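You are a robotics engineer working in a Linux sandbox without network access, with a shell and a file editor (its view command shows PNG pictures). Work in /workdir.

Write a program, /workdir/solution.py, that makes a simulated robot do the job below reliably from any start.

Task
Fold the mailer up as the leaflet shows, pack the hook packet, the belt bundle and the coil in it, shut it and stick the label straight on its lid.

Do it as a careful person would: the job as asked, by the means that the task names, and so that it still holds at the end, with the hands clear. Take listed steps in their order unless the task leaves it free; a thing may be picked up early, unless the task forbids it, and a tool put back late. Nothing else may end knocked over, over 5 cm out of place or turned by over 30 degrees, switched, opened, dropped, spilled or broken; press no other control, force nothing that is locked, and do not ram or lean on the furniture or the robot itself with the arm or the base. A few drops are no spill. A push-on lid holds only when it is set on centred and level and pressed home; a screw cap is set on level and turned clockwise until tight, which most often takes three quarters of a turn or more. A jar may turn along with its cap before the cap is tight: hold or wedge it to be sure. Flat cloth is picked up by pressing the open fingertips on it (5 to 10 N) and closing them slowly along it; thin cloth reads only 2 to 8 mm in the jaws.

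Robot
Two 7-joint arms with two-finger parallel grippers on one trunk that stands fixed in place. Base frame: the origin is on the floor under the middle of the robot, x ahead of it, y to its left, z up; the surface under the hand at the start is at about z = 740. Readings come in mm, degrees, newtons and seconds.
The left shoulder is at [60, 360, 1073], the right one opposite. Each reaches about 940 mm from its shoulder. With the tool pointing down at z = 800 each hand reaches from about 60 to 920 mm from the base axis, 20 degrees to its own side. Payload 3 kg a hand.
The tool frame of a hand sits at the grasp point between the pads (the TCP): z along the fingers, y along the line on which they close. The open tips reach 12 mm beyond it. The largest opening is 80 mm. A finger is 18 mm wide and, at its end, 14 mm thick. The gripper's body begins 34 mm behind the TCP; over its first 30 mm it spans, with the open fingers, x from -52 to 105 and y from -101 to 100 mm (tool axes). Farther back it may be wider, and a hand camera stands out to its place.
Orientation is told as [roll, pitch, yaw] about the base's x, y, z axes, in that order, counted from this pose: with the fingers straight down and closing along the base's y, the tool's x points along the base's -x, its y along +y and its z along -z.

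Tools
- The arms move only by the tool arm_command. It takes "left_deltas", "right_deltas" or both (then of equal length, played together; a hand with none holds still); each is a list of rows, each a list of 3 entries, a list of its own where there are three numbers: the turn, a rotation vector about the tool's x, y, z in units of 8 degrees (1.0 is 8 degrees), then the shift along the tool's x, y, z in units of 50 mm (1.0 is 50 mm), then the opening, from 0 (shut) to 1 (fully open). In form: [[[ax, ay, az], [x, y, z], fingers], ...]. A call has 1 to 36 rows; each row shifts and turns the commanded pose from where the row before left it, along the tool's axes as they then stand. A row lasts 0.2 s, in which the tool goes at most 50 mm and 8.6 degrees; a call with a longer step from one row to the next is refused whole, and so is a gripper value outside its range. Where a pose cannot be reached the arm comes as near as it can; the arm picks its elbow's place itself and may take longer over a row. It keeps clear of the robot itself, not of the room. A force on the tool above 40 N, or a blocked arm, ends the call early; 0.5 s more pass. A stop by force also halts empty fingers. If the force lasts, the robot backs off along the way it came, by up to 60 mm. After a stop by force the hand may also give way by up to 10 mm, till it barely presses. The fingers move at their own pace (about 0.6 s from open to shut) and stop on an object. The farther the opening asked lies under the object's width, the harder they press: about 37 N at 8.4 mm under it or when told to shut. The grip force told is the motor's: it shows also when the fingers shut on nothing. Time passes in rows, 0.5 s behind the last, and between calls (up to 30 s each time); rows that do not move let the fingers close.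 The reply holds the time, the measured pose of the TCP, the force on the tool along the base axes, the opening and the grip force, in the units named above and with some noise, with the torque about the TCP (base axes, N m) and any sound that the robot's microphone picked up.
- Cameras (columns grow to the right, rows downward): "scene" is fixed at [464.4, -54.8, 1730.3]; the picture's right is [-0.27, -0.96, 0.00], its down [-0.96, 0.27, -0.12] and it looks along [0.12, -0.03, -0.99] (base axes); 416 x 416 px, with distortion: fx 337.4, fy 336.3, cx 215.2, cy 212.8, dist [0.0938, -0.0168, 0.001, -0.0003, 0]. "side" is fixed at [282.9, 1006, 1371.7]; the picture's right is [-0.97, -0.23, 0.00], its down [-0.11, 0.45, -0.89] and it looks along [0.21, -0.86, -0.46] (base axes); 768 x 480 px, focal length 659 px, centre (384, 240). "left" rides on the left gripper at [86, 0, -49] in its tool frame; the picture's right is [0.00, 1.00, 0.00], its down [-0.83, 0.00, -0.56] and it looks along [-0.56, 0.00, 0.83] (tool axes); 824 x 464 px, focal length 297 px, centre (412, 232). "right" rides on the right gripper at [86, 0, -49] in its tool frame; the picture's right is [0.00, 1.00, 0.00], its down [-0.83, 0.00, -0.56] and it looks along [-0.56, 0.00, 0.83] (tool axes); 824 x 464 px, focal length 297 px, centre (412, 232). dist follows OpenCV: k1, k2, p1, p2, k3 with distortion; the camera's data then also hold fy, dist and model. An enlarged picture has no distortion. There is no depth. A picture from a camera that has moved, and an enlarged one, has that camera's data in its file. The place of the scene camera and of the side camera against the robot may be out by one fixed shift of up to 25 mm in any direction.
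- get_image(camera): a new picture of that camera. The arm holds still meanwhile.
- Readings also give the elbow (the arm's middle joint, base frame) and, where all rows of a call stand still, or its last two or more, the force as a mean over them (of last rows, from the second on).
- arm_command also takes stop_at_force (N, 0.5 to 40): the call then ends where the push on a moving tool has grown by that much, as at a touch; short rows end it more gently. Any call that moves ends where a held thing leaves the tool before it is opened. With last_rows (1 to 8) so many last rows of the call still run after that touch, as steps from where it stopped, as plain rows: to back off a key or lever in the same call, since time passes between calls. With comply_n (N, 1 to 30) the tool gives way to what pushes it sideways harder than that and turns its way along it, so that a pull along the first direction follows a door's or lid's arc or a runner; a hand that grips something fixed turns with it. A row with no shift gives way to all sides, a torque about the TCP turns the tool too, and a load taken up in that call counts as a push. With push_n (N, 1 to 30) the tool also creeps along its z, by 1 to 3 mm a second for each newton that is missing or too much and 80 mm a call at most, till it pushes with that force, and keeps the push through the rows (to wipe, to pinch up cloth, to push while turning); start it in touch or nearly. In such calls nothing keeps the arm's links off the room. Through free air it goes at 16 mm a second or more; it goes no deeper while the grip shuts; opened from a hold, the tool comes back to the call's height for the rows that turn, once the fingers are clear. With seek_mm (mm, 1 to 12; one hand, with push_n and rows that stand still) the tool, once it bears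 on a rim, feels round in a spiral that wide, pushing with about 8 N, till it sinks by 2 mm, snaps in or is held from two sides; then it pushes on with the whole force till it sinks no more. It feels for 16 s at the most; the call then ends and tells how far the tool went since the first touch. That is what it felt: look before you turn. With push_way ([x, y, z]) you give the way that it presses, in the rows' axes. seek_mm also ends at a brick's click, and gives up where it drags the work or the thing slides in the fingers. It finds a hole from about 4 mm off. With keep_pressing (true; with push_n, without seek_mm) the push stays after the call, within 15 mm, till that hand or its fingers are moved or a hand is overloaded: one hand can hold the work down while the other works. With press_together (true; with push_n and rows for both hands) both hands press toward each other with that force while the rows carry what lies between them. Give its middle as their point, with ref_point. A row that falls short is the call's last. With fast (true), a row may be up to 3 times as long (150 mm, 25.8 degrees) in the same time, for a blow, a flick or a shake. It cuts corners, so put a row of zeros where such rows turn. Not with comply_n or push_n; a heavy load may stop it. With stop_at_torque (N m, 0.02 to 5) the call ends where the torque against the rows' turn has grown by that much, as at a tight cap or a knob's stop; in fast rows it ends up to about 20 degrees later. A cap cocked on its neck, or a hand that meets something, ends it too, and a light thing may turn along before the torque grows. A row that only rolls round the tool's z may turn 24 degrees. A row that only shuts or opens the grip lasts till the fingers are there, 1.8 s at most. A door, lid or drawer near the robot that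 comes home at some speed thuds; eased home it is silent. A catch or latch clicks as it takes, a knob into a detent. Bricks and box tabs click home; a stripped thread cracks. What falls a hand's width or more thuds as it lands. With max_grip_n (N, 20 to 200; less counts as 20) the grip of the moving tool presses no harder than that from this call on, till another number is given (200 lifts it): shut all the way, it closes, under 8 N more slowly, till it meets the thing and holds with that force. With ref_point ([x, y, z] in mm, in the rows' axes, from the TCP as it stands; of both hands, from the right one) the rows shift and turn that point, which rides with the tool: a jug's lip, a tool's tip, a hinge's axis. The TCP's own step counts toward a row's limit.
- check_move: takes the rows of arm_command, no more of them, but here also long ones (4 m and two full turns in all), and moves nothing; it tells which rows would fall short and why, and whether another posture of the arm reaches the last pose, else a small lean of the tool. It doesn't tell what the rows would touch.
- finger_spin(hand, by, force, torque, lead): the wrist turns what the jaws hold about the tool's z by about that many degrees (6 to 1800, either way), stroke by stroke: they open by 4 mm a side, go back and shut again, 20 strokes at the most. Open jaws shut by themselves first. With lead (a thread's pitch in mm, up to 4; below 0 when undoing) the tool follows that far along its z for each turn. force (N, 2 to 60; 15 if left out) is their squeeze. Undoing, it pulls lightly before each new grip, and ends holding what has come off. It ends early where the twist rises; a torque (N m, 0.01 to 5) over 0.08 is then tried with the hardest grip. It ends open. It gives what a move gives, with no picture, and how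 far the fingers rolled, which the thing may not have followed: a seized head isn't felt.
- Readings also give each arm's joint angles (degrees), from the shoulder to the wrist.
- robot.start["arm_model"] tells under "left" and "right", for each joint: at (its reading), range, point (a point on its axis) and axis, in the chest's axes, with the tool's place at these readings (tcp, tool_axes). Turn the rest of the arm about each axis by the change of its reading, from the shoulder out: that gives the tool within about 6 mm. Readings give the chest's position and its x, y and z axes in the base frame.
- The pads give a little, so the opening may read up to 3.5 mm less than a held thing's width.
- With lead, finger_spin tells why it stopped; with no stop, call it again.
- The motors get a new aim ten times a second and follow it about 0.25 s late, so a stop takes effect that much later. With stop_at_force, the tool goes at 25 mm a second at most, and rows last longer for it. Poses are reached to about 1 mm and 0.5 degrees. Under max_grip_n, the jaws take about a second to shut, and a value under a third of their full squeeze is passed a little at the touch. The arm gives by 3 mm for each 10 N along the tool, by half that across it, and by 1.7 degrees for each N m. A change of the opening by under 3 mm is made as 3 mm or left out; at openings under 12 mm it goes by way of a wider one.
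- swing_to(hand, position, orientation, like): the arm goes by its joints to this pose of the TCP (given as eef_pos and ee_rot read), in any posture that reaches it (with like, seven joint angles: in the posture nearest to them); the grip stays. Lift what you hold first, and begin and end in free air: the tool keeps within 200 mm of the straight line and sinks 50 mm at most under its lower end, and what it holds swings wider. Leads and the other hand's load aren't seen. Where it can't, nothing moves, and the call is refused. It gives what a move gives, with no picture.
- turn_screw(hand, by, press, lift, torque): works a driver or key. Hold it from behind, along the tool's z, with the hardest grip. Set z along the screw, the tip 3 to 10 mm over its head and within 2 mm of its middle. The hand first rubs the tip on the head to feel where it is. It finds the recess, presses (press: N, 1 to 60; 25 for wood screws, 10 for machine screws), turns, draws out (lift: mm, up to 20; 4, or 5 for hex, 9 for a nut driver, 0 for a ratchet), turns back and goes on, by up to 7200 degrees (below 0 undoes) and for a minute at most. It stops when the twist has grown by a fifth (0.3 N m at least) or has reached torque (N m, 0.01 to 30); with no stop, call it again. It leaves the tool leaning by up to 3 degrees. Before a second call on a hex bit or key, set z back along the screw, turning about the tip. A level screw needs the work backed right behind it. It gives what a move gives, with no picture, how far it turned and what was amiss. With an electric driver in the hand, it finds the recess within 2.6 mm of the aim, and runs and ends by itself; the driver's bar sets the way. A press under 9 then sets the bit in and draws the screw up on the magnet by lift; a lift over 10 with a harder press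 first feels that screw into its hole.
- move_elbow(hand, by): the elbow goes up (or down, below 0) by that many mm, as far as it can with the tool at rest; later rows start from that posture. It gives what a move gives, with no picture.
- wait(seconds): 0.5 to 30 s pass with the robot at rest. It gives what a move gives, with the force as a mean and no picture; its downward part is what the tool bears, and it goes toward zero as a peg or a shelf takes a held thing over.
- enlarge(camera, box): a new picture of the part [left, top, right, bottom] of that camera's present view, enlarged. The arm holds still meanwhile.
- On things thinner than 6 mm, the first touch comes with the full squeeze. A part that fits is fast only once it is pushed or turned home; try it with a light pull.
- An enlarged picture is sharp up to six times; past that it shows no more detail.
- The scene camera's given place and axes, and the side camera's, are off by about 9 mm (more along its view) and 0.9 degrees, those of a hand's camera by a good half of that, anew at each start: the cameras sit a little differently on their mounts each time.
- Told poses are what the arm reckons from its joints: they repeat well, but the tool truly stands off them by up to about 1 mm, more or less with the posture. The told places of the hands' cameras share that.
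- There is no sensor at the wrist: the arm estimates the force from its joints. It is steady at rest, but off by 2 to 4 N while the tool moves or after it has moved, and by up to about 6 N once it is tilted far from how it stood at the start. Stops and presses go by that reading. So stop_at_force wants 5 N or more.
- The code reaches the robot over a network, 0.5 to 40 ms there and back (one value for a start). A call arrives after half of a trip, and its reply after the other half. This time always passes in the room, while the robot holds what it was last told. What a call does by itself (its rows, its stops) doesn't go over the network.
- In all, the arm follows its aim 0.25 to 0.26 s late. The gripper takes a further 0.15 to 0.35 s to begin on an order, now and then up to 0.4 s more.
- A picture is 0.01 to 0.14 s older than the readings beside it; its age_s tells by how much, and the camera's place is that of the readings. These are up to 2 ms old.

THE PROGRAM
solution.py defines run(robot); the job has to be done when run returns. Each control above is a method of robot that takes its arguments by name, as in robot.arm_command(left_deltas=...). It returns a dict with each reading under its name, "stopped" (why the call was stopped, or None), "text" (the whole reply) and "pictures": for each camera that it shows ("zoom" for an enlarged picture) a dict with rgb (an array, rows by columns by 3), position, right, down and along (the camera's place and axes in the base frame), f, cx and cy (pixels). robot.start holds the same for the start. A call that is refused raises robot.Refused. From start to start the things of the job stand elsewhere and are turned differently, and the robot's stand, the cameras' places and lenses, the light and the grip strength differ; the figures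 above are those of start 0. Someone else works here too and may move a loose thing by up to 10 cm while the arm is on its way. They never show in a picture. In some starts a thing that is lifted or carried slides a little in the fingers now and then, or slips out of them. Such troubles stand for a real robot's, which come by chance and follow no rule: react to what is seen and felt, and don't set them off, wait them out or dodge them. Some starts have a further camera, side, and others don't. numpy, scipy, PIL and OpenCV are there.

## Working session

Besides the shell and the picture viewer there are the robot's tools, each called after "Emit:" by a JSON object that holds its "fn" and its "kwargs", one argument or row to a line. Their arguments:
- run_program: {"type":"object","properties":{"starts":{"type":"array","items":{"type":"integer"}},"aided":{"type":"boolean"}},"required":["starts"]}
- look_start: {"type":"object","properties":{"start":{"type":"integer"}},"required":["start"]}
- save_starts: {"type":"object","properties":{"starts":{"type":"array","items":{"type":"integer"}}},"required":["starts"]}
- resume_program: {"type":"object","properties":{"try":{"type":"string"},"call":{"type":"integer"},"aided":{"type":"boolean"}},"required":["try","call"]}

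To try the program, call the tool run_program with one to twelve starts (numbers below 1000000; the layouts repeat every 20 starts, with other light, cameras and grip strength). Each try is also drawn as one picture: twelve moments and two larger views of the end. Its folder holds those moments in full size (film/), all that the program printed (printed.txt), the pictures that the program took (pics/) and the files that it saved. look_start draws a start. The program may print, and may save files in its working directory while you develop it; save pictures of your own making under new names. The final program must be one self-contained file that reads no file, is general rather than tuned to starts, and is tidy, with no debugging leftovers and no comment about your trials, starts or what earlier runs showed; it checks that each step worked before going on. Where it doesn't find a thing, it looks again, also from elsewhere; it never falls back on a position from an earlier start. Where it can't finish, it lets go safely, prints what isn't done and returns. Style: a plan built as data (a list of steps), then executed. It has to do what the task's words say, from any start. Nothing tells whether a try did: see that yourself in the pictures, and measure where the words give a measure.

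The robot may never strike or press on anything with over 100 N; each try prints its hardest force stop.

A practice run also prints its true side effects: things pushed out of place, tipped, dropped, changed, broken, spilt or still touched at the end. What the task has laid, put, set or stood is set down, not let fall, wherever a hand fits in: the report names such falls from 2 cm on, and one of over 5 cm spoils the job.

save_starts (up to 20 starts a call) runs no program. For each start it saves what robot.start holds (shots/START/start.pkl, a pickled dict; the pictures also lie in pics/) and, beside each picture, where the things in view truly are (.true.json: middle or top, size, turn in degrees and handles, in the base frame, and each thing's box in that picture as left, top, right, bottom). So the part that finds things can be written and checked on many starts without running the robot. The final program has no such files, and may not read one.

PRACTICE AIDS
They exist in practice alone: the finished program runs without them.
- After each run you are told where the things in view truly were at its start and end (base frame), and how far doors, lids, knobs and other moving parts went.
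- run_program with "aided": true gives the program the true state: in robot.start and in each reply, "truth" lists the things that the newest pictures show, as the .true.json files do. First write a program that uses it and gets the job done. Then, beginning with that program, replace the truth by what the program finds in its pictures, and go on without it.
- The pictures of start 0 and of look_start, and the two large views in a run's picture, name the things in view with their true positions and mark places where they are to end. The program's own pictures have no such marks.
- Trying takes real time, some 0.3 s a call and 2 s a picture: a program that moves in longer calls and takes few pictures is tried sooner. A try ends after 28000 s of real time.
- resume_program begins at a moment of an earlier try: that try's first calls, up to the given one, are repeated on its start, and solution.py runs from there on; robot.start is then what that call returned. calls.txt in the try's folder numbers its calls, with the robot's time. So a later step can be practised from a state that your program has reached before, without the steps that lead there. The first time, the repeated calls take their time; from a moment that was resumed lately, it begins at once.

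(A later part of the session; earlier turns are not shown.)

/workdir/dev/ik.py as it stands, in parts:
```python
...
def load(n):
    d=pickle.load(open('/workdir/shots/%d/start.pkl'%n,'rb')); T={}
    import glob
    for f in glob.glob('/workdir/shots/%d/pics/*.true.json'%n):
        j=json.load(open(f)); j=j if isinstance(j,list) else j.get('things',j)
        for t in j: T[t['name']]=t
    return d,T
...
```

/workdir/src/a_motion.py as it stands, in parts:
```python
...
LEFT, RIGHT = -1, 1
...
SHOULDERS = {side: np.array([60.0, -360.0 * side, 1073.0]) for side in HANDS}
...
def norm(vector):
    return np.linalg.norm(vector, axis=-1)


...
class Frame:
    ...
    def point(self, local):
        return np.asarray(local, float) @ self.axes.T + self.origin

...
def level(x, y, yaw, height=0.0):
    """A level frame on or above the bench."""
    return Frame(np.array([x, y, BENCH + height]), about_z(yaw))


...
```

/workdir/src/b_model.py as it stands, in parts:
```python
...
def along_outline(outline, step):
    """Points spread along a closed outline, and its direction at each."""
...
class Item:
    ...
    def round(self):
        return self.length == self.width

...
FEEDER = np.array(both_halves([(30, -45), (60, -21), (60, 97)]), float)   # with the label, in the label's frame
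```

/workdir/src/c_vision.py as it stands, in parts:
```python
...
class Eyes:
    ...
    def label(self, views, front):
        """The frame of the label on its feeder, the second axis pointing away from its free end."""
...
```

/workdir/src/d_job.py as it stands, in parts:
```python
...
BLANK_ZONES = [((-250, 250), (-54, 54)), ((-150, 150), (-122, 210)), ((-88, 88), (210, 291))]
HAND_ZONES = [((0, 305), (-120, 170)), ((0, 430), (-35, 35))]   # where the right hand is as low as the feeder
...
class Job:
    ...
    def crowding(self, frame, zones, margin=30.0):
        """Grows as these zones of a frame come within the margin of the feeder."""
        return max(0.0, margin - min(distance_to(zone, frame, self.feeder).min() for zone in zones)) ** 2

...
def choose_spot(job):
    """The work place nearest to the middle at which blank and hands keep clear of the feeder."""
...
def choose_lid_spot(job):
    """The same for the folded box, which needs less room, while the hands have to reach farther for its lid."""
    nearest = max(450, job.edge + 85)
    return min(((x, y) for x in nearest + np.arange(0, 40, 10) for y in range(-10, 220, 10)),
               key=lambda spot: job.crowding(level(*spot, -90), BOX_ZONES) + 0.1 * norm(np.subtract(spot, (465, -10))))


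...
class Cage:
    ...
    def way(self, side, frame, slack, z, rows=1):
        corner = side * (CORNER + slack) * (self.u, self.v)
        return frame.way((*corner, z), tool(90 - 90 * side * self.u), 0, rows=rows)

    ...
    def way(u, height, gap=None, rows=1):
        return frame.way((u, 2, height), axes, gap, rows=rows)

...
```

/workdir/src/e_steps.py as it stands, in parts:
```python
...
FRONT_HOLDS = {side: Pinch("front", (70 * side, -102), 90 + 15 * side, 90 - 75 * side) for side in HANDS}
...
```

```bash
cd /workdir && ls runs | tail -12; dev/L 079_start22 5 60 200
```

```text
076_start8
077_start14
077_start5
077_start8
078_start11
078_start13
078_start7
078_start8
079_start22
079_start29
079_start34
079_start35
== 5 fold the left ears in
103 250.8  L[1,-1,1] w80.0 >415,173,741 y-88 t0 
104 251.8  R[0,0,1] w79.8 J[-60,54,104,132,-49,62,-20] >415,173,741 y-88 t0 
105 254.9 take:317/hold_front R[-1,0,2] w49.8 J[-6,48,58,131,-104,36,37] >415,173,741 y-88 t0 ba=91
106 257.8 take:318/hold_front R[-1,-1,4] w2.8 J[-6,48,58,131,-105,36,37] >414,173,742 y-88 t0 
107 260.2 hold_front:1299/fold_ears R[-2,1,1] w2.8 J[-14,60,61,120,-74,37,2] >479,172,742 y-90 t0 fr=90 ba=87
108 261.5 bear_down:312/hold_front R[-2,-1,13] w2.8 m5 J[-14,60,60,120,-74,37,2] >480,172,741 y-90 t0 
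109 269.0 hook_back_ear:1325/fold_ears L[1,-1,0] w70.0 J[0,33,-7,127,70,59,23] R[-2,0,12] w2.8 m5 J[-14,59,60,120,-74,36,2] >480,172,741 y-90 t0 
110 272.4 hook_back_ear:1326/fold_ears L[1,3,1] w30.4 J[0,28,-6,136,74,56,18] R[-3,-1,13] w2.8 m5 J[-14,60,60,120,-74,36,2] >479,172,741 y-89 t0 Lbe=74
111 274.9 hook_back_ear:1328/fold_ears L[0,-2,0] w30.4 R[-3,-2,13] w2.8 m5 J[-14,60,60,120,-74,36,2] >479,172,741 y-89 t0 ba=92 Lbe=37
112 278.8 fold_ears:1358 L[1,-1,0] w0.0 R[-3,-1,13] w2.8 m5 J[-14,59,60,120,-74,36,2] >479,172,741 y-90 t0 
113 280.8 push_ear:1348/fold_ears L[0,-1,0] w0.0 J[4,10,-1,164,2,6,1] R[-3,-2,14] w2.8 m5 J[-14,59,60,120,-74,36,2] >479,172,741 y-90 t0 
114 284.5 push_ear:1349/fold_ears L[3,0,-1] w0.0 J[6,15,9,155,10,9,5] R[-2,0,12] w2.8 m5 J[-14,59,60,120,-74,36,3] >481,172,741 y-90 t0 Lfe=162
115 291.0 wait:331/push_ear R[-2,-1,14] w2.8 J[-14,59,60,120,-74,36,3] >481,172,741 y-90 t0 
116 293.8 push_ear:1351/fold_ears L[1,0,-2] w0.0 R[-2,-1,14] w2.8 m5 J[-14,59,60,120,-74,36,3] >481,172,741 y-90 t0 Lfe=95
117 296.3 push_ear:1348/fold_ears L[0,0,-1] w0.0 J[-5,26,9,154,10,-29,-8] R[-2,-1,14] w2.8 m5 J[-14,59,60,120,-74,36,2] >481,172,741 y-90 t0 
118 300.2 push_ear:1349/fold_ears L[2,0,-1] w0.0 J[19,20,-3,145,24,9,-7] R[-2,-4,14] w2.8 m5 J[-14,59,60,120,-74,36,3] >481,170,741 y-91 t0 ba=82 li=-33 Lbe=150
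119 306.8 wait:331/push_ear R[-2,-4,14] w2.8 J[-14,59,60,120,-74,36,3] >481,170,741 y-91 t0 
120 309.7 push_ear:1351/fold_ears L[0,-1,-1] w0.0 R[-2,-4,14] w2.8 m5 J[-14,59,60,120,-74,36,3] >481,171,741 y-91 t0 Lbe=88
121 311.9 leave:327/fold_ears R[0,0,1] w29.8 m5 J[-14,59,60,120,-74,36,3] >481,171,742 y-90 t0 fr=78
122 313.2 leave:328/fold_ears R[0,0,0] w29.8 J[-22,54,69,125,-67,40,-1] >482,170,741 y-90 t0 fr=74
123 316.9 views:880/look L[0,0,-1] w80.0 R[-1,1,2] w80.0 J[-54,51,97,123,-47,62,-26] >482,170,741 y-90 t0 
LOOK True [0.95] 3.4s at [481.2, 168.5, -89.7] off [-0.8, -1.5, 0.3] tilt 0 | fr 72/74 ba 82/? li -34/-33 Lfe 90/95 Lbe 74/88 | true fr=74 ba=82 li=-33 Lw=3 Lfe=95 Lbe=88 Rbe=-38
   J [[15, -13, -23, 136, 10, 58, -103], [-54, 51, 97, 123, -47, 62, -26]]
== 6 fold the right ears in
126 327.5  R[0,1,2] w80.0 J[118,28,-95,123,47,63,-90] >482,170,741 y-90 t0 
127 332.2  L[2,0,-1] w80.0 J[-100,68,108,132,-51,79,-56] >482,170,741 y-90 t0 
128 335.8 take:317/hold_front L[1,0,0] w50.0 m58 J[-94,17,92,169,-43,8,-50] >482,170,741 y-90 t0  stopped in row 11 (left hand): the arm was blocked (arm near the robot's body)
!! Trouble at 'fold the right ears in': stopped in row 11 (left hand): the arm was blocked (arm near the robot's body)
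129 337.7 let_go:931 L[0,0,0] w80.0 J[-94,17,92,169,-43,8,-50] >482,170,741 y-90 t0 
130 339.9 let_go:933 L[0,0,-1] w80.0 J[-123,54,129,166,-40,50,-49] >482,170,741 y-90 t0 
131 342.0 views:880/look L[1,-1,-1] w80.0 J[-109,45,108,134,-32,65,-70] R[0,1,2] w80.0 J[118,28,-95,123,47,63,-90] >482,170,741 y-90 t0 
LOOK True [0.96] 1.1s at [481.2, 168.4, -89.6] off [-0.8, -1.6, 0.4] tilt 0 |  | true fr=74 ba=82 li=-33 Lw=3 Lfe=95 Lbe=88 Rbe=-38
   J [[-109, 45, 108, 134, -32, 65, -70], [118, 28, -95, 123, 47, 63, -90]]
134 344.1  R[0,2,2] w80.0 J[118,28,-95,123,47,63,-90] >482,170,741 y-90 t0 
135 345.5  L[0,0,0] w80.0 J[-100,68,107,132,-50,79,-57] >482,170,741 y-90 t0 
136 349.2 take:317/hold_front L[0,-1,0] w50.0 m56 J[-91,16,90,169,-42,5,-52] >482,170,741 y-90 t0  stopped in row 11 (left hand): the arm was blocked (arm near the robot's body)
!! Trouble at 'fold the right ears in': stopped in row 11 (left hand): the arm was blocked (arm near the robot's body)
137 351.1 let_go:931 L[0,-2,0] w80.0 J[-91,16,90,169,-42,5,-52] >482,170,741 y-90 t0 
138 353.3 let_go:933 L[1,0,-1] w80.0 J[-124,53,130,166,-40,49,-49] >482,170,741 y-90 t0 
139 355.4 views:880/look L[1,0,-2] w80.0 J[-109,44,108,134,-31,65,-71] R[0,0,1] w80.0 J[118,28,-95,123,47,63,-90] >482,170,741 y-90 t0 
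LOOK True [0.96] 0.9s at [481.0, 168.5, -89.6] off [-1.0, -1.5, 0.4] tilt 0 |  | true fr=74 ba=82 li=-33 Lw=3 Lfe=95 Lbe=88 Rbe=-38
   J [[-109, 44, 108, 134, -31, 65, -71], [118, 28, -95, 123, 47, 63, -90]]
142 357.3  R[0,0,1] w80.0 J[118,28,-95,123,47,63,-90] >482,170,741 y-90 t0 
143 358.7  L[0,0,-1] w80.0 J[-100,68,107,132,-51,79,-56] >482,170,741 y-90 t0 
144 362.3 take:317/hold_front L[0,-1,0] w50.0 m59 J[-94,18,93,168,-44,9,-50] >482,170,741 y-90 t0  stopped in row 11 (left hand): the arm was blocked (arm near the robot's body)
!! Trouble at 'fold the right ears in': stopped in row 11 (left hand): the arm was blocked (arm near the robot's body)
145 364.2 let_go:931 L[1,-1,-1] w80.0 J[-94,18,92,168,-44,8,-50] >482,170,741 y-90 t0 
146 366.4 let_go:933 L[0,-1,-1] w80.0 J[-122,54,128,166,-40,51,-49] >482,170,741 y-90 t0 
147 368.5 views:880/look L[-1,-1,-2] w80.0 J[-109,45,108,134,-32,65,-70] R[0,1,1] w80.0 J[118,28,-95,123,47,63,-90] >482,170,741 y-90 t0 
LOOK True [0.95] 0.7s at [481.2, 168.6, -89.7] off [-0.8, -1.4, 0.3] tilt 0 |  | true fr=74 ba=82 li=-33 Lw=3 Lfe=95 Lbe=88 Rbe=-38
   J [[-109, 45, 108, 134, -32, 65, -70], [118, 28, -95, 123, 47, 63, -90]]
!! GAVE UP at fold the right ears in : the check does not hold
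```

```bash
cd /workdir && cat dev/fake.py | head -150; cat dev/off.sh; cat dev/reach.py
```

```text
"""kinematic stand-in: python3 dev/fake.py [start] runs solution.py without the simulator"""
import pickle,sys,runpy,os,glob,json,numpy as np
from scipy.spatial.transform import Rotation as Ro
D=np.diag([-1.,1,-1])
norm=lambda v: np.linalg.norm(v,axis=-1); turn=lambda v: Ro.from_rotvec(np.asarray(v,float),degrees=True).as_matrix()
exec(open('/workdir/dev/emu.py').read())
class Fake:
    FAKE=True
    class Refused(Exception): pass
    def __init__(s,n):
        s.n=n; s.start=pickle.load(open('/workdir/shots/%d/start.pkl'%n,'rb')); s.s={k:v for k,v in s.start.items() if k not in('pictures','arm_model')}; s.rows=[]; s.new=[]; s.T={}
        s.arm={h:Arm(h,s.start['arm_model'],s.start['chest position']) for h in('left','right')}; s.q={h:np.radians(s.start[h+'_joint angles']) for h in s.arm}
        for f in glob.glob('/workdir/shots/%d/pics/*.true.json'%n):
            j=json.load(open(f)); s.T.update({t['name']:t for t in (j if isinstance(j,list) else j.get('things',j))})
    def mark(s,where,tag):
        j=s.job; m=j.mailer
        s.rows+=[(tag,where,*r,m and (m.frame.origin.copy(),m.frame.yaw,dict(m.folds))) for r in s.new]; s.new=[]
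    def patch(s,G,job):
        s.job=job; E=job.eyes; lv=lambda n,h=0: G['level'](*s.T[n]['centre'][:2],s.T[n]['yaw'],h)
        edge=EDGE[s.n]; E.view=lambda *a: None; E.blank=lambda v: G['Mailer'](lv('mailer')); E.calibrate=lambda v,b: b
        E.mailer=lambda v,g,d,*a: (g,1.0); E.front_edge=lambda v: edge; E.back_limit=lambda v,b: BACK[s.n]; E.label=lambda v,f: None if s.s['right_width']<1 else lv('label',75); E.contents=lambda v,b: {i for i in G['ITEMS'] if i in job.packed or abs(b.local(job.items[i].origin)[0]+240)<1}; E.label_on=lambda v,l: (0,0,0)
        g=G['GRID']; E.bare=lambda v: (g[...,0]>edge)&(g[...,1]<LEFTEDGE[s.n])
        E.item=lambda v,i: job.items.get(i) or lv(i.name)
        G['check_item']=lambda *a: None; job.arms.check_grip=lambda s: None; job.arms.bear_down=lambda side,give=0: G['Way'](*job.arms.aim[side])
    def reply(s,dt): s.s['time']+=dt; return dict(s.s,text='heard: click, click',stopped=None)
    def pose(s,h): return np.array(s.s[h+'_eef_pos'],float),Ro.from_euler('xyz',s.s[h+'_ee_rot'],degrees=True).as_matrix()@D
    def arm_command(s,**k):
        for h in('left','right'):
            rows=k.get(h+'_deltas')
            if not rows: continue
            assert len(rows)<=36; p,A=s.pose(h); n=len(rows)
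            for r,t,g in rows:
                assert np.linalg.norm(t)<=1.0001 and np.linalg.norm(r)<=8.6/8,(r,t)
                p=p+A@np.array(t)*50; A=A@Ro.from_rotvec(np.array(r)*8,degrees=True).as_matrix(); s.q[h]=s.arm[h].step(s.q[h],p,A,it=4); s.new.append((h,p,A,g*80,np.degrees(s.q[h]),s.arm[h].fk(s.q[h])[2],norm(s.arm[h].err(s.q[h],p,A)[0])*1000,s.s['time']+.2*len(s.new)%(.2*n)))
            s.s[h+'_eef_pos']=p; s.s[h+'_ee_rot']=Ro.from_matrix(A@D).as_euler('xyz',degrees=True); s.s[h+'_width']=g*80; s.s[h+'_joint angles']=np.degrees(s.q[h])
        r=s.reply(n*.2+.5)
        if getattr(s,'low',0):
            s.low=0
            for h in('left','right'): r[h+'_eef_pos']=np.r_[r[h+'_eef_pos'][:2],752.4]
        return r
    def swing_to(s,hand,position,orientation,like=None):
        s.s[hand+'_eef_pos']=position; s.s[hand+'_ee_rot']=orientation; q=np.radians(like); p,A=s.pose(hand); a=s.arm[hand]; p0,A0=a.fk(q)[:2]; r=Ro.from_matrix(A@A0.T).as_rotvec(degrees=True)
        if abs(r[2])>120:
            q[6]+=np.radians(-np.sign(r[2])*-0); 
        best=None
        for q7 in np.radians([-170,-90,0,90]):
            q=np.radians(like); q[6]=q7; p0,A0=a.fk(q)[:2]; r=Ro.from_matrix(A@A0.T).as_rotvec(degrees=True)
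            if norm(r)>130: continue
            for k in np.linspace(.1,1,10): q=a.step(q,p0+k*(p-p0),turn(k*r)@A0,it=2)
            for k in range(25): q=a.step(q,p,A,k=.5,rest=np.radians(like),it=2)
            c=norm(q-np.radians(like))+norm(a.err(q,p,A)[0])*100
            if best is None or c<best[0]: best=(c,q)
        s.q[hand]=best[1]; s.s[hand+'_joint angles']=np.degrees(best[1]); return s.reply(2.6)
    def wait(s,seconds): return s.reply(seconds)
    def check_move(s,**k): return dict(text='ok')
    def get_image(s,camera): return dict(text='',stopped=None,pictures={camera:s.start['pictures'][camera]})
    def enlarge(s,camera,box): return dict(text='',stopped=None,pictures={'zoom':s.start['pictures'][camera]})
EDGE=[321,285,219,280,325,340,250,350,221,290,225,255,330,221,320,335,320,205,375,265]
BACK=[850,780,722,850,845,870,750,850,785,800,770,860,810,770,850,730,860,790,880,850]
LEFTEDGE=[750,750,560,620,700,700,600,690,560,750,600,750,750,660,580,750,620,750,620,600]
if __name__=='__main__':
    os.makedirs('/tmp/fake',exist_ok=True); os.chdir('/tmp/fake')
    for n in map(int,sys.argv[1:] or [0]):
        f=Fake(n); runpy.run_path('/workdir/solution.py')['run'](f); pickle.dump(f.rows,open('rows%d.pkl'%n,'wb')); print(n,'robot time %.0f'%f.s['time'],'spot',f.job.spot)
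#!/bin/bash
cd /workdir; cat src/a_motion.py src/b_model.py dev/coll.py "$@" - > /tmp/off.py; python3 /tmp/off.py
import pickle,sys,numpy as np,collections,re
lo,hi=np.array([[-164,164],[-99,99],[-164,164],[6,174],[-164,164],[-33,179],[-209,119]]).T
N=[int(a) for a in sys.argv[1:]] or range(20); T=collections.OrderedDict()
for n in N:
    for tag,where,h,p,A,g,q,P,e,t,m in pickle.load(open('/tmp/fake/rows%d.pkl'%n,'rb')):
        k=(tag,h[0]); d=T.setdefault(k,{}).setdefault(n,dict(j6=99,e=0,lim=set(),z=9999,y=999,mg=99,at='',mj=0))
        if e>d['e']: d['at']=where.split('/')[0]
        mg=np.minimum(q-lo,hi-q)
        if mg.min()<d['mg']: d['mg']=mg.min(); d['mj']=mg.argmin()+1
        d['j6']=min(d['j6'],q[5]); d['e']=max(d['e'],e); d['z']=min(d['z'],P[3][2]); d['y']=min(d['y'],abs(P[3][1]))
for k,D in T.items():
    j=sorted((round(d['j6']),n) for n,d in D.items()); bad=['%d:%.0f j%d %s'%(n,d['e'],d['mj'],d['at']) for n,d in D.items() if d['e']>2.5]
    mg=min((d['mg'],d['mj'],n) for n,d in D.items())
    print('%14s'%k[0][-14:],k[1],'j6 %d(%d) med %d'%(*j[0],j[len(j)//2][0]),'margin %d j%d(%d)'%mg,'elbow z%d y%d'%(min(d['z'] for d in D.values()),min(d['y'] for d in D.values())),'| err' if bad else '',*bad[:4])
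```

```bash
cd /workdir && cat > /tmp/spot.py <<'E'
import pickle,glob,json
EDGE=[321,285,219,280,325,340,250,350,221,290,225,255,330,221,320,335,320,205,375,265]
BACK=[850,780,722,850,845,870,750,850,785,800,770,860,810,770,850,730,860,790,880,850]
class J(Job):
    def __init__(s): pass
for n in range(20):
    T={}
    for f in glob.glob('/workdir/shots/%d/pics/*.true.json'%n):
        j=json.load(open(f)); T.update({t['name']:t for t in (j if isinstance(j,list) else j.get('things',j))})
    job=J(); job.edge=EDGE[n]; job.back=BACK[n]; t=T['label']; job.label=level(*t['centre'][:2],t['yaw'],75)
    job.feeder=job.label.point(np.insert(along_outline(FEEDER,20)[0],2,0,axis=1))
    old=choose_spot(job)
    def cost(spot):
        job.spot=spot
        hold=FRONT_HOLDS[LEFT].way(job.place,{'front':74})
        near=norm((hold.point-SHOULDERS[LEFT])[:2])
        return (job.crowding(job.place, HAND_ZONES, 15) + job.crowding(job.edge_place, BLANK_ZONES)
                + job.crowding(job.flat_place, BLANK_ZONES) + 0.2 * abs(spot[0] - 480) + 0.1 * abs(spot[1])+max(0,410-near)),near
    nearest = max(460, job.edge + 115)
    new=min(((x, y) for x in nearest + np.arange(0, 100, 10) for y in range(-20, 220, 10)), key=lambda s:cost(s)[0])
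    lf=[k for k in T if 'leaf' in k]
    print(n,'feeder',np.round(t['centre'][:2]),round(t['yaw']),'old',old,np.round(cost(old)),'new',new,np.round(cost(new)),'lid',choose_lid_spot(job),'back',job.back,[(np.round(T[k]['centre']).tolist(),T[k].get('size'),T[k].get('tilt')) for k in lf][:1])
E
cat src/a_motion.py src/b_model.py src/c_vision.py src/d_job.py src/e_steps.py /tmp/spot.py > /tmp/s2.py && python3 /tmp/s2.py | sed 's/np.int64//g; s/np.float64//g'
```

```text
0 feeder [ 618. -351.] -90 old ((480), 30) [  3. 434.] new ((480), 30) [  3. 434.] lid ((460), -10) back 850 []
1 feeder [ 628. -425.] -108 old ((480), 0) [  0. 452.] new ((480), 0) [  0. 452.] lid ((460), -10) back 780 []
2 feeder [ 527. -330.] -123 old ((480), 170) [ 58. 369.] new ((530), 180) [ 28. 414.] lid ((460), -10) back 722 []
3 feeder [ 572. -390.] -60 old ((470), 30) [  5. 426.] new ((470), 30) [  5. 426.] lid ((460), -10) back 850 []
4 feeder [ 683. -401.] -91 old ((480), 0) [  0. 452.] new ((480), 0) [  0. 452.] lid ((460), -10) back 845 []
5 feeder [ 549. -457.] -66 old ((480), 40) [  4. 428.] new ((480), 40) [  4. 428.] lid ((460), -10) back 870 []
6 feeder [ 484. -450.] -63 old ((480), 80) [ 12. 406.] new ((490), 90) [ 11. 410.] lid ((460), -10) back 750 []
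7 feeder [ 710. -361.] -85 old ((475), 0) [  1. 448.] new ((475), 0) [  1. 448.] lid ((460), -10) back 850 []
8 feeder [ 393. -500.] -114 old ((480), 0) [  0. 452.] new ((480), 0) [  0. 452.] lid ((460), -10) back 785 []
9 feeder [ 460. -316.] -93 old ((480), 190) [ 66. 363.] new ((530), 190) [ 29. 411.] lid ((460), -10) back 800 []
10 feeder [ 561. -391.] -116 old ((460), 0) [  4. 437.] new ((460), 0) [  4. 437.] lid ((460), -10) back 770 []
11 feeder [ 586. -205.] -79 old ((480), 190) [ 66. 363.] new ((490), 190) [ 63. 372.] lid ((460), 50) back 860 []
12 feeder [ 487. -352.] -81 old ((480), 160) [ 54. 372.] new ((530), 170) [ 27. 416.] lid ((460), -10) back 810 []
13 feeder [ 577. -378.] -102 old ((480), 10) [  2. 446.] new ((480), 10) [  2. 446.] lid ((460), -10) back 770 []
14 feeder [ 431. -437.] -127 old ((480), 70) [  7. 411.] new ((480), 70) [  7. 411.] lid ((460), -10) back 850 []
15 feeder [ 587. -323.] -126 old ((480), 60) [  6. 417.] new ((480), 60) [  6. 417.] lid ((460), -10) back 730 []
16 feeder [ 498. -383.] -110 old ((480), 130) [ 40. 383.] new ((510), 130) [ 19. 411.] lid ((460), -10) back 860 []
17 feeder [ 619. -325.] -67 old ((480), 80) [ 12. 406.] new ((490), 80) [ 10. 415.] lid ((460), -10) back 790 []
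18 feeder [ 538. -451.] -99 old ((490), 50) [  7. 431.] new ((490), 50) [  7. 431.] lid ((460), -10) back 880 []
19 feeder [ 535. -510.] -81 old ((480), 0) [  0. 452.] new ((480), 0) [  0. 452.] lid ((460), -10) back 850 []
```

```bash
cd /workdir && dev/L 078_start11 6 14 170; dev/L 078_start11 7 10 170; cat > /tmp/j.py <<'E'
import pickle,sys
def moves(run):
    f=open(f'/workdir/runs/{run}/moves.pkl','rb'); o=[]
    while True:
        try: o.append(pickle.load(f))
        except EOFError: return o
for run in sys.argv[1:]:
    print(run)
    for m in moves(run):
        r=m['reply']
        for h in ('left','right'):
            q=r[h+'_joint angles']
            if (h+'_deltas' in m['args'] or m['args'].get('hand')==h) and q[3]>156: print('  ',m['n'],h,m['where'],[round(x) for x in q],[round(x) for x in r[h+'_eef_pos']])
E
python3 /tmp/j.py 078_start11 079_start29 079_start34 079_start35 078_start7 078_start13 078_start8
```

```text
== 6 fold the right ears in
159 405.4  R[1,-1,0] w80.0 J[116,28,-92,121,48,63,-88] >482,190,741 y-89 t0 
160 410.8  L[1,0,1] w79.5 J[-102,68,107,131,-50,80,-59] >482,190,741 y-89 t0 
161 415.1 take:317/hold_front L[0,1,0] w49.6 J[-29,20,33,169,-10,-24,-81] >482,190,741 y-89 t0 
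162 418.1 take:318/hold_front L[0,1,0] w2.6 J[-28,20,33,169,-10,-24,-81] >482,191,742 y-89 t0 
163 420.0 hold_front:1273/fold_ears L[0,-1,3] w2.6 J[-53,21,54,160,-18,7,-73] >482,191,742 y-90 t0 fr=89
164 421.3 bear_down:312/hold_front L[-3,2,23] w2.6 m6 J[-53,22,54,160,-18,7,-73] >482,191,742 y-90 t0 
165 428.8 hook_back_ear:1299/fold_ears L[-1,-1,20] w2.9 m5 J[-53,22,53,160,-18,7,-73] R[0,0,0] w69.9 J[76,54,-46,113,117,67,45] >482,191,742 y-90 t0 
166 432.2 hook_back_ear:1300/fold_ears L[-3,1,22] w2.9 m5 J[-53,22,53,160,-18,7,-73] R[2,-2,1] w30.2 J[82,50,-44,120,120,63,43] >481,191,742 y-90 t0 Rbe=71
167 434.7 hook_back_ear:1302/fold_ears L[-1,0,18] w2.9 m5 J[-53,22,53,160,-18,7,-73] R[0,0,-1] w30.2 J[86,33,-59,133,105,64,44] >481,191,742 y-90 t0 ba=91 Rbe=35
168 438.6 fold_ears:1332 L[-1,-1,19] w2.9 m5 J[-52,22,53,160,-18,7,-73] R[0,-1,1] w0.0 J[115,42,-73,128,55,52,7] >481,191,742 y-90 t0 
169 440.5 push_ear:1322/fold_ears L[0,-1,16] w2.9 m5 J[-52,22,53,160,-18,7,-73] R[0,0,2] w0.0 J[111,49,-59,128,67,45,4] >481,191,742 y-90 t0 
170 444.3 push_ear:1323/fold_ears L[-2,0,19] w2.9 m5 J[-52,22,53,160,-18,7,-73] R[2,-1,0] w0.0 J[102,55,-55,111,67,49,9] >482,191,742 y-90 t0 Rfe=161
171 450.8 wait:331/push_ear L[-1,0,17] w2.9 J[-52,22,53,160,-18,7,-73] >481,191,742 y-90 t0 
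== 7 roll and lock the right wall
182 481.6  R[0,0,1] w80.0 >482,193,742 y-90 t0 
183 483.3  L[1,0,0] w80.0 J[-102,68,107,131,-50,80,-59] >482,193,742 y-90 t0 
184 487.7 take:317/hold_front L[-1,0,0] w49.9 J[-34,22,39,169,-4,-23,-88] >482,193,742 y-90 t0 
185 490.6 take:318/hold_front L[-1,0,0] w2.6 J[-34,22,39,169,-4,-23,-88] >482,193,742 y-90 t0 fr=73
186 492.4 hold_front:1273/fold_side L[0,0,1] w2.9 J[-50,20,54,160,-8,7,-80] >481,191,742 y-90 t0 fr=89
187 493.7 bear_down:312/hold_front L[-2,-2,20] w2.9 m5 J[-50,20,53,160,-9,7,-80] >481,191,742 y-90 t0 
188 501.4 nudge_back:1290/fold_side L[0,-2,17] w2.9 m5 J[-50,20,53,160,-9,7,-80] R[0,0,0] w69.9 J[35,32,-4,114,88,42,48] >481,191,742 y-90 t0 
189 502.1 nudge_back:1290/fold_side L[-2,-2,20] w2.9 m5 J[-50,20,53,160,-9,7,-80] R[1,0,1] w69.9 J[35,32,-3,113,88,42,48] >481,191,742 y-90 t0 
190 504.0 nudge_back:1291/fold_side L[-2,-1,19] w2.9 m5 J[-50,20,53,160,-9,7,-80] R[2,0,0] w70.2 J[37,26,0,123,96,38,42] >480,191,743 y-90 t2 fr=92 Rw=8
078_start11
   30 left pick:1109/clear_the_way [-55, 9, 60, 167, -41, 12, -1] [366, 273, 807]
   32 left pick:1113/clear_the_way [-37, 16, 37, 162, -63, 10, 16] [368, 272, 782]
   33 left pick:1114/clear_the_way [-36, 16, 36, 162, -61, 10, 15] [368, 272, 782]
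   34 left clear_the_way:1070 [-70, 16, 32, 160, -52, 11, -33] [369, 510, 782]
   35 left clear_the_way:1072 [-61, 22, 21, 156, -64, 9, -22] [370, 510, 756]
   36 left leave:327/clear_the_way [-61, 22, 21, 156, -64, 9, -22] [370, 510, 756]
   37 left leave:328/clear_the_way [-86, 7, 54, 164, -25, 13, -53] [369, 510, 816]
   48 left slide_blank:1034 [34, 0, -33, 157, 0, 23, -89] [458, 356, 863]
   49 left slide_blank:1034 [34, 0, -33, 157, 0, 23, -89] [458, 355, 863]
   50 left slide_blank:1034 [34, 0, -33, 157, -1, 24, -89] [457, 354, 862]
   113 left fold_ears:1332 [8, -6, -12, 160, -3, 26, -1] [440, 380, 883]
   114 left push_ear:1322/fold_ears [8, 10, -6, 164, 11, 6, -8] [405, 364, 791]
   133 left fold_ears:1332 [-1, -6, -2, 160, 0, 26, -3] [440, 380, 883]
   149 left fold_ears:1332 [0, -6, -4, 160, -1, 27, -2] [440, 380, 883]
   161 left take:317/hold_front [-29, 20, 33, 169, -10, -24, -81] [410, 262, 800]
   162 left take:318/hold_front [-28, 20, 33, 169, -10, -24, -81] [410, 262, 800]
   163 left hold_front:1273/fold_ears [-53, 21, 54, 160, -18, 7, -73] [426, 263, 802]
   164 left bear_down:312/hold_front [-53, 22, 54, 160, -18, 7, -73] [427, 264, 802]
   177 left leave:327/fold_ears [-53, 22, 53, 160, -18, 7, -73] [426, 265, 801]
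   178 left leave:328/fold_ears [-95, 20, 94, 162, -16, 20, -76] [427, 282, 864]
   184 left take:317/hold_front [-34, 22, 39, 169, -4, -23, -88] [411, 265, 799]
   185 left take:318/hold_front [-34, 22, 39, 169, -4, -23, -88] [411, 265, 799]
   186 left hold_front:1273/fold_side [-50, 20, 54, 160, -8, 7, -80] [426, 263, 801]
   187 left bear_down:312/hold_front [-50, 20, 53, 160, -9, 7, -80] [426, 263, 801]
   193 left roll_side:1349/fold_side [-75, 31, 68, 161, -9, 12, -90] [426, 277, 817]
   196 left roll_side:1352/fold_side [-51, 20, 54, 160, -9, 7, -80] [426, 264, 802]
   197 left bear_down:312/roll_side [-51, 21, 53, 160, -10, 7, -80] [426, 264, 800]
   198 left bear_down:312/roll_side [-51, 21, 53, 160, -10, 7, -80] [427, 264, 800]
   201 left fold_side:1404 [-50, 20, 53, 160, -10, 7, -79] [426, 262, 801]
   209 left leave:327/fold_side [-50, 20, 53, 160, -10, 7, -80] [426, 263, 801]
   210 left leave:328/fold_side [-99, 18, 100, 162, -8, 21, -81] [426, 281, 869]
   241 left pick:1109/pack [-124, 60, 78, 157, -88, 58, -16] [370, 510, 807]
   302 left take:317/hold_side [-90, -34, 131, 162, -1, -28, 52] [427, 150, 804]
   303 left take:318/hold_side [-90, -34, 131, 162, -1, -27, 52] [428, 149, 804]
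   304 left hold_side:1420/fold_wing [-89, -34, 131, 162, 0, -27, 52] [426, 149, 804]
   305 left bear_down:312/hold_side [-90, -34, 131, 162, 0, -28, 52] [426, 149, 804]
   311 left leave:327/fold_wing [-90, -34, 132, 162, 0, -28, 53] [426, 149, 803]
   312 left leave:328/fold_wing [-61, -24, 109, 170, 10, -18, 44] [389, 149, 857]
   318 left take:317/hold_side [-89, -34, 131, 162, -1, -26, 52] [426, 148, 805]
   319 left take:318/hold_side [-89, -34, 131, 162, -1, -26, 52] [426, 148, 805]
   320 left hold_side:1420/fold_flap [-90, -34, 131, 162, -1, -27, 52] [427, 150, 805]
   321 left bear_down:312/hold_side [-90, -34, 131, 162, -1, -27, 52] [427, 149, 805]
   330 left leave:327/fold_flap [-90, -34, 131, 162, -1, -27, 53] [426, 149, 804]
   331 left leave:328/fold_flap [-60, -24, 108, 170, 10, -18, 44] [390, 150, 858]
   337 left take:317/hold_side [-89, -34, 130, 162, -1, -26, 53] [426, 148, 804]
   338 left take:318/hold_side [-89, -34, 131, 162, -1, -27, 53] [426, 148, 804]
   339 left hold_side:1420/shut_lid [-89, -34, 131, 162, -1, -27, 53] [426, 149, 804]
   340 left bear_down:312/hold_side [-89, -34, 131, 162, -1, -27, 53] [426, 149, 804]
   343 left leave:327/shut_lid [-89, -34, 131, 162, -1, -28, 53] [426, 149, 804]
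   344 left leave:328/shut_lid [-67, -25, 114, 169, 7, -20, 46] [395, 150, 849]
   345 left shut_lid:1485 [-10, -40, 23, 169, 19, 50, -25] [359, 310, 972]
   356 left take:317/hold_side [-81, -30, 124, 165, -2, -24, 52] [414, 147, 823]
   357 left let_go:911 [-81, -30, 124, 165, -2, -24, 52] [414, 148, 823]
   358 left let_go:913 [1, -38, 45, 170, 16, 15, 29] [388, 147, 1000]
   364 left take:317/hold_side [-85, -30, 128, 163, 0, -26, 51] [420, 136, 822]
   365 left let_go:911 [-85, -30, 128, 163, 0, -26, 51] [420, 136, 822]
   366 left let_go:913 [-2, -37, 50, 168, 21, 14, 27] [394, 136, 999]
079_start29
   14 left pick:1129/clear_the_way [-121, 62, 78, 159, -90, 60, -10] [372, 476, 807]
   16 left pick:1133/clear_the_way [-118, 63, 73, 158, -95, 59, -8] [371, 474, 782]
   17 left pick:1134/clear_the_way [-118, 63, 73, 158, -94, 58, -8] [371, 474, 783]
   30 left pick:1129/clear_the_way [-72, 8, 59, 168, -37, 10, -52] [375, 372, 808]
   32 left pick:1133/clear_the_way [-54, 15, 37, 163, -63, 10, -32] [375, 370, 782]
   33 left pick:1134/clear_the_way [-55, 14, 38, 164, -59, 10, -34] [375, 370, 785]
   34 left clear_the_way:1090 [-80, 13, 31, 164, -53, 8, -73] [320, 550, 785]
   35 left clear_the_way:1092 [-73, 20, 21, 159, -70, 7, -58] [320, 550, 759]
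   36 left leave:327/clear_the_way [-73, 20, 21, 159, -70, 7, -58] [320, 550, 759]
   37 left leave:328/clear_the_way [-110, 0, 72, 169, -3, 10, -109] [320, 550, 819]
   48 left slide_blank:1054 [23, 0, -22, 157, 0, 24, -89] [457, 355, 862]
   111 left fold_ears:1358 [3, -6, -6, 160, -2, 27, -2] [440, 380, 883]
   112 left push_ear:1348/fold_ears [3, 10, -3, 164, 4, 6, -4] [405, 364, 790]
   127 left take:317/hold_front [-35, 23, 42, 170, 3, -25, -92] [411, 262, 799]
   128 left take:318/hold_front [-35, 23, 42, 170, 3, -25, -92] [411, 262, 799]
   129 left hold_front:1299/fold_ears [-48, 19, 54, 160, -1, 7, -86] [426, 263, 802]
   130 left bear_down:312/hold_front [-48, 19, 53, 160, -1, 8, -86] [427, 263, 802]
   143 left leave:327/fold_ears [-48, 19, 53, 160, -1, 7, -86] [427, 264, 801]
   144 left leave:328/fold_ears [-98, 14, 102, 162, 3, 20, -89] [426, 281, 864]
   150 left take:317/hold_front [-31, 21, 36, 170, -6, -25, -86] [411, 265, 799]
   151 left take:318/hold_front [-32, 21, 36, 170, -6, -25, -86] [411, 265, 799]
   152 left hold_front:1299/fold_side [-51, 20, 54, 160, -12, 7, -77] [426, 262, 802]
   153 left bear_down:312/hold_front [-51, 21, 53, 160, -12, 7, -77] [427, 263, 802]
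   159 left roll_side:1375/fold_side [-76, 31, 68, 161, -13, 12, -87] [426, 277, 818]
   162 left roll_side:1378/fold_side [-52, 20, 54, 160, -13, 8, -77] [426, 264, 802]
   163 left bear_down:312/roll_side [-52, 21, 54, 160, -13, 7, -77] [426, 263, 801]
   164 left bear_down:312/roll_side [-51, 21, 53, 160, -13, 7, -77] [427, 263, 801]
   167 left fold_side:1431 [-51, 21, 53, 160, -13, 7, -76] [426, 262, 801]
   174 left leave:327/fold_side [-52, 21, 54, 160, -13, 7, -77] [426, 263, 801]
   175 left leave:328/fold_side [-98, 19, 99, 162, -11, 21, -78] [426, 281, 869]
   245 left pick:1129/pack [-107, 10, 59, 166, -43, 12, -81] [321, 550, 807]
   247 left pick:1133/pack [-90, 16, 38, 162, -63, 11, -66] [320, 550, 782]
   248 left pick:1134/pack [-91, 15, 39, 162, -60, 11, -68] [320, 550, 785]
   322 left tuck_flap:1516/shut_lid [147, 55, -122, 163, 50, 65, -37] [359, 250, 972]
   335 right peel_label:1563/stick_label [-83, 32, 94, 161, -99, 60, 11] [431, -315, 860]
   337 right peel_label:1565/stick_label [-73, 32, 83, 159, -103, 60, 15] [435, -315, 835]
079_start34
   48 left slide_blank:1054 [34, -3, 17, 160, 2, 23, 51] [302, 69, 863]
   54 right slide_blank:1044 [42, 18, 3, 158, -17, 3, 60] [302, -83, 761]
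   57 right slide_blank:1048 [43, 20, 2, 157, -17, 2, 60] [304, -81, 754]
   59 left slide_blank:1052 [44, 20, -7, 159, 62, 2, -114] [361, 230, 754]
   60 left slide_blank:1054 [66, -16, -52, 169, -31, 24, -46] [356, 236, 862]
   125 left fold_ears:1358 [25, -5, -11, 158, -2, 27, 16] [440, 260, 883]
   126 left push_ear:1348/fold_ears [25, 12, -5, 161, 7, 8, 14] [405, 244, 790]
   164 left take:317/hold_front [-1, 24, 34, 163, 17, -27, -82] [408, 145, 799]
   165 left take:318/hold_front [-1, 24, 34, 162, 17, -27, -82] [408, 145, 798]
   173 left roll_side:1375/fold_side [-45, 28, 64, 157, 18, 2, -93] [426, 158, 818]
   339 left tuck_flap:1516/shut_lid [146, 56, -122, 163, 50, 66, -38] [360, 250, 972]
   352 right peel_label:1563/stick_label [-96, 29, 95, 160, -85, 66, 22] [407, -420, 861]
   354 right peel_label:1565/stick_label [-86, 28, 83, 158, -88, 62, 25] [410, -422, 835]
079_start35
   21 left leave:328/clear_the_way [-93, 27, 75, 159, -64, 29, 17] [410, 380, 820]
   22 left pick:1129/clear_the_way [-68, 12, 83, 169, -38, 22, 8] [313, 233, 807]
   24 left pick:1133/clear_the_way [-29, 12, 42, 168, -47, 12, 14] [314, 232, 782]
   25 left pick:1134/clear_the_way [-17, 11, 26, 168, -66, 5, 30] [314, 232, 782]
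   39 left slide_blank:1052 [49, 20, -10, 158, 61, 4, -121] [361, 217, 754]
   40 left slide_blank:1052 [54, 20, -7, 160, 70, 2, -113] [331, 199, 754]
   41 left slide_blank:1054 [76, -19, -55, 169, -34, 29, -37] [326, 204, 862]
   49 right slide_blank:1044 [41, 17, 0, 161, -2, 2, -46] [324, -127, 762]
   52 right slide_blank:1048 [41, 19, 0, 160, -3, 0, -46] [325, -126, 754]
   53 right slide_blank:1052 [52, 18, -1, 164, 0, -2, -38] [264, -99, 753]
   54 left slide_blank:1054 [50, -4, -30, 161, -5, 22, -66] [410, 224, 862]
   54 right slide_blank:1054 [52, -11, 0, 170, -1, 21, -38] [260, -104, 862]
   55 left views:880/look [39, -48, -32, 161, -12, 59, -69] [375, 285, 1047]
   55 right views:880/look [48, -36, -20, 157, 0, 50, -60] [374, -165, 1046]
   58 left  [29, -45, -22, 161, -2, 58, -76] [375, 285, 1047]
   59 right  [30, -34, -2, 157, 14, 51, -71] [375, -165, 1046]
   60 left slide_blank:1044 [28, 19, -4, 156, 19, 5, -83] [416, 228, 762]
   60 right slide_blank:1044 [45, 16, -2, 165, -31, -1, -17] [263, -110, 761]
   63 right slide_blank:1048 [47, 18, -4, 164, -31, -2, -16] [265, -108, 753]
   64 left slide_blank:1052 [29, 20, -2, 157, 20, 3, -82] [403, 220, 754]
   64 right slide_blank:1052 [46, 19, -3, 163, -30, -2, -16] [267, -101, 754]
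   65 left slide_blank:1054 [38, -4, -18, 161, -2, 22, -66] [407, 226, 862]
   65 right slide_blank:1054 [26, -12, 30, 169, 16, 22, -50] [262, -106, 862]
   66 left views:880/look [32, -45, -25, 161, -5, 58, -74] [375, 285, 1047]
   66 right views:880/look [23, -34, 5, 157, 19, 52, -74] [375, -165, 1047]
   69 left  [29, -44, -22, 161, -2, 58, -76] [375, 285, 1047]
   70 right  [29, -34, -1, 157, 15, 51, -71] [375, -165, 1047]
   71 left slide_blank:1044 [29, 19, -4, 157, 18, 5, -82] [413, 229, 761]
   71 right slide_blank:1044 [45, 16, -2, 165, -30, -1, -19] [263, -111, 761]
   74 left slide_blank:1048 [28, 21, -3, 156, 18, 3, -82] [411, 227, 753]
   74 right slide_blank:1048 [47, 18, -4, 164, -30, -2, -18] [266, -109, 754]
   75 left slide_blank:1052 [29, 20, -2, 157, 18, 3, -81] [405, 219, 754]
   75 right slide_blank:1052 [47, 18, -2, 163, -29, -2, -17] [265, -100, 754]
   76 left slide_blank:1054 [38, -3, -17, 161, -2, 22, -67] [410, 225, 862]
   76 right slide_blank:1054 [29, -12, 27, 170, 14, 21, -48] [260, -104, 862]
   77 left views:880/look [31, -45, -24, 161, -4, 58, -75] [374, 285, 1047]
   77 right views:880/look [25, -34, 2, 157, 17, 52, -73] [375, -165, 1047]
   80 left  [30, -45, -23, 161, -2, 58, -76] [374, 284, 1047]
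   81 right  [29, -34, -2, 157, 14, 51, -71] [375, -165, 1046]
   139 left fold_ears:1358 [14, -4, 2, 157, 0, 27, 16] [440, 250, 883]
   140 left push_ear:1348/fold_ears [16, 12, 3, 160, -4, 8, 23] [405, 234, 790]
   261 left pick:1129/pack [-113, 18, 87, 168, -40, 34, -30] [308, 414, 808]
   263 left pick:1133/pack [-80, 11, 57, 170, -33, 22, -35] [308, 413, 782]
   264 left pick:1134/pack [-39, 9, 7, 171, -74, 1, -3] [307, 413, 782]
   279 left pick:1129/pack [-95, 42, 74, 157, -78, 41, 25] [410, 380, 807]
   356 left tuck_flap:1516/shut_lid [146, 56, -122, 163, 50, 66, -38] [360, 250, 972]
078_start7
   44 left slide_blank:1034 [91, -3, -51, 159, -6, 23, 47] [351, 108, 862]
   56 left slide_blank:1034 [80, -1, -51, 157, -1, 23, -59] [403, 164, 862]
   337 left shut_lid:1485 [145, 55, -121, 162, 50, 66, -38] [364, 250, 972]
078_start13
   22 left pick:1109/clear_the_way [-69, 6, 62, 170, -32, 10, -12] [366, 350, 807]
   24 left pick:1113/clear_the_way [-45, 14, 31, 164, -63, 8, 12] [366, 350, 782]
   25 left pick:1114/clear_the_way [-46, 12, 32, 165, -60, 8, 10] [366, 350, 785]
   26 left clear_the_way:1070 [-54, 13, 32, 163, -55, 9, -5] [380, 411, 785]
   27 left clear_the_way:1072 [-48, 20, 22, 158, -72, 8, 10] [380, 410, 760]
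   28 left leave:327/clear_the_way [-48, 20, 22, 158, -72, 8, 10] [380, 410, 760]
   29 left leave:328/clear_the_way [-85, 1, 74, 169, -6, 10, -41] [380, 410, 820]
   30 left pick:1109/clear_the_way [-50, -17, 102, 168, 52, 22, -44] [295, 187, 808]
   32 left pick:1113/clear_the_way [-72, -19, 126, 165, 68, 18, -57] [296, 188, 782]
   33 left pick:1114/clear_the_way [-75, -18, 131, 165, 76, 14, -63] [296, 188, 782]
   48 left slide_blank:1032 [44, 20, -9, 158, 62, 4, -117] [370, 241, 754]
   49 left slide_blank:1034 [66, -15, -54, 168, -31, 24, -48] [365, 246, 862]
   61 right slide_blank:1032 [46, 17, 0, 170, 1, -7, -44] [263, -149, 754]
   62 left slide_blank:1034 [66, -1, -38, 158, -1, 23, -61] [407, 174, 862]
   62 right slide_blank:1034 [51, -15, -5, 171, -3, 32, -42] [258, -154, 863]
   63 left views:871/look [51, -48, -35, 160, -15, 56, -58] [373, 235, 1047]
   63 right views:871/look [42, -41, -22, 160, -2, 54, -65] [372, -214, 1047]
   66 left  [33, -42, -17, 161, 2, 55, -71] [372, 235, 1046]
   67 right  [35, -40, -16, 160, 4, 54, -70] [372, -214, 1047]
   127 left push_ear:1322/fold_ears [33, 13, -5, 157, 6, 10, 23] [405, 184, 791]
   271 left pick:1109/pack [-81, 11, 60, 166, -46, 13, -12] [380, 410, 808]
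   273 left pick:1113/pack [-66, 17, 41, 162, -64, 13, 2] [380, 409, 783]
   274 left pick:1114/pack [-66, 16, 42, 162, -62, 12, 0] [380, 409, 785]
   345 left shut_lid:1485 [147, 56, -122, 163, 50, 66, -37] [360, 250, 972]
078_start8
   26 left clear_the_way:1070 [-85, 35, 63, 157, -80, 32, 7] [400, 380, 783]
   29 left leave:328/clear_the_way [-96, 31, 76, 160, -70, 32, -1] [399, 380, 816]
   40 right slide_blank:1032 [73, 21, -21, 158, 78, 8, -23] [317, -183, 754]
   41 right slide_blank:1034 [156, 27, -109, 167, 48, 37, 4] [313, -187, 863]
   42 right slide_blank:1034 [156, 27, -109, 167, 48, 37, 4] [313, -187, 862]
   43 right slide_blank:1034 [155, 28, -108, 167, 49, 38, 2] [312, -189, 862]
   54 right slide_blank:1032 [70, 19, -7, 161, 88, 2, -115] [262, -160, 754]
   55 left slide_blank:1034 [-14, 0, 44, 156, 0, 24, -61] [408, 165, 862]
   55 right slide_blank:1034 [91, -23, -56, 169, -32, 40, -23] [258, -165, 863]
   56 left views:871/look [-3, -41, 19, 159, 30, 61, -92] [373, 225, 1047]
   56 right views:871/look [69, -58, -50, 158, -33, 63, -42] [372, -225, 1047]
   59 left  [34, -41, -17, 160, 3, 54, -70] [373, 225, 1046]
   60 right  [34, -41, -17, 160, 3, 54, -70] [372, -225, 1047]
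   61 right slide_blank:1024 [42, 12, 0, 171, -4, 3, -45] [259, -171, 761]
   64 right slide_blank:1028 [45, 17, -2, 172, -3, -9, -45] [262, -168, 753]
   65 right slide_blank:1032 [46, 17, -2, 172, -2, -8, -43] [263, -159, 754]
   66 left slide_blank:1034 [38, 0, -9, 157, 0, 24, -61] [406, 165, 863]
   66 right slide_blank:1034 [41, -15, 4, 171, 2, 35, -47] [257, -164, 862]
   67 left views:871/look [35, -41, -18, 161, 2, 54, -70] [372, 225, 1046]
   67 right views:871/look [34, -41, -16, 161, 2, 54, -70] [372, -224, 1046]
   70 left  [34, -41, -16, 160, 3, 54, -70] [372, 225, 1046]
   71 right  [34, -41, -16, 161, 2, 54, -70] [372, -224, 1046]
   74 right lift_front:1184/fold_front [35, 9, 21, 156, -80, 19, 42] [247, -38, 809]
   131 left push_ear:1322/fold_ears [32, 14, -3, 156, 5, 10, 24] [405, 174, 790]
   241 left pick:1109/pack [-97, 41, 75, 158, -79, 40, 4] [400, 379, 807]
   243 left pick:1113/pack [-91, 42, 67, 156, -85, 39, 8] [398, 380, 782]
   244 left pick:1114/pack [-90, 42, 67, 156, -85, 38, 8] [398, 380, 782]
   256 left pick:1109/pack [-93, 20, 87, 168, -42, 37, -20] [308, 327, 808]
   258 left pick:1113/pack [-62, 12, 59, 169, -35, 24, -25] [309, 324, 782]
   259 left pick:1114/pack [-19, 7, 7, 172, -68, 1, 0] [310, 325, 785]
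   330 left shut_lid:1485 [146, 56, -122, 163, 50, 66, -38] [360, 250, 972]
   343 right peel_label:1518/stick_label [-121, 5, 116, 164, -82, 56, 14] [365, -489, 861]
   344 right peel_label:1519/stick_label [-120, -7, 115, 159, -79, 46, 13] [389, -500, 851]
   345 right peel_label:1520/stick_label [-118, -8, 115, 162, -80, 45, 18] [367, -490, 838]
   346 right peel_label:1521/stick_label [-125, 20, 120, 157, -81, 70, 0] [419, -513, 936]
```

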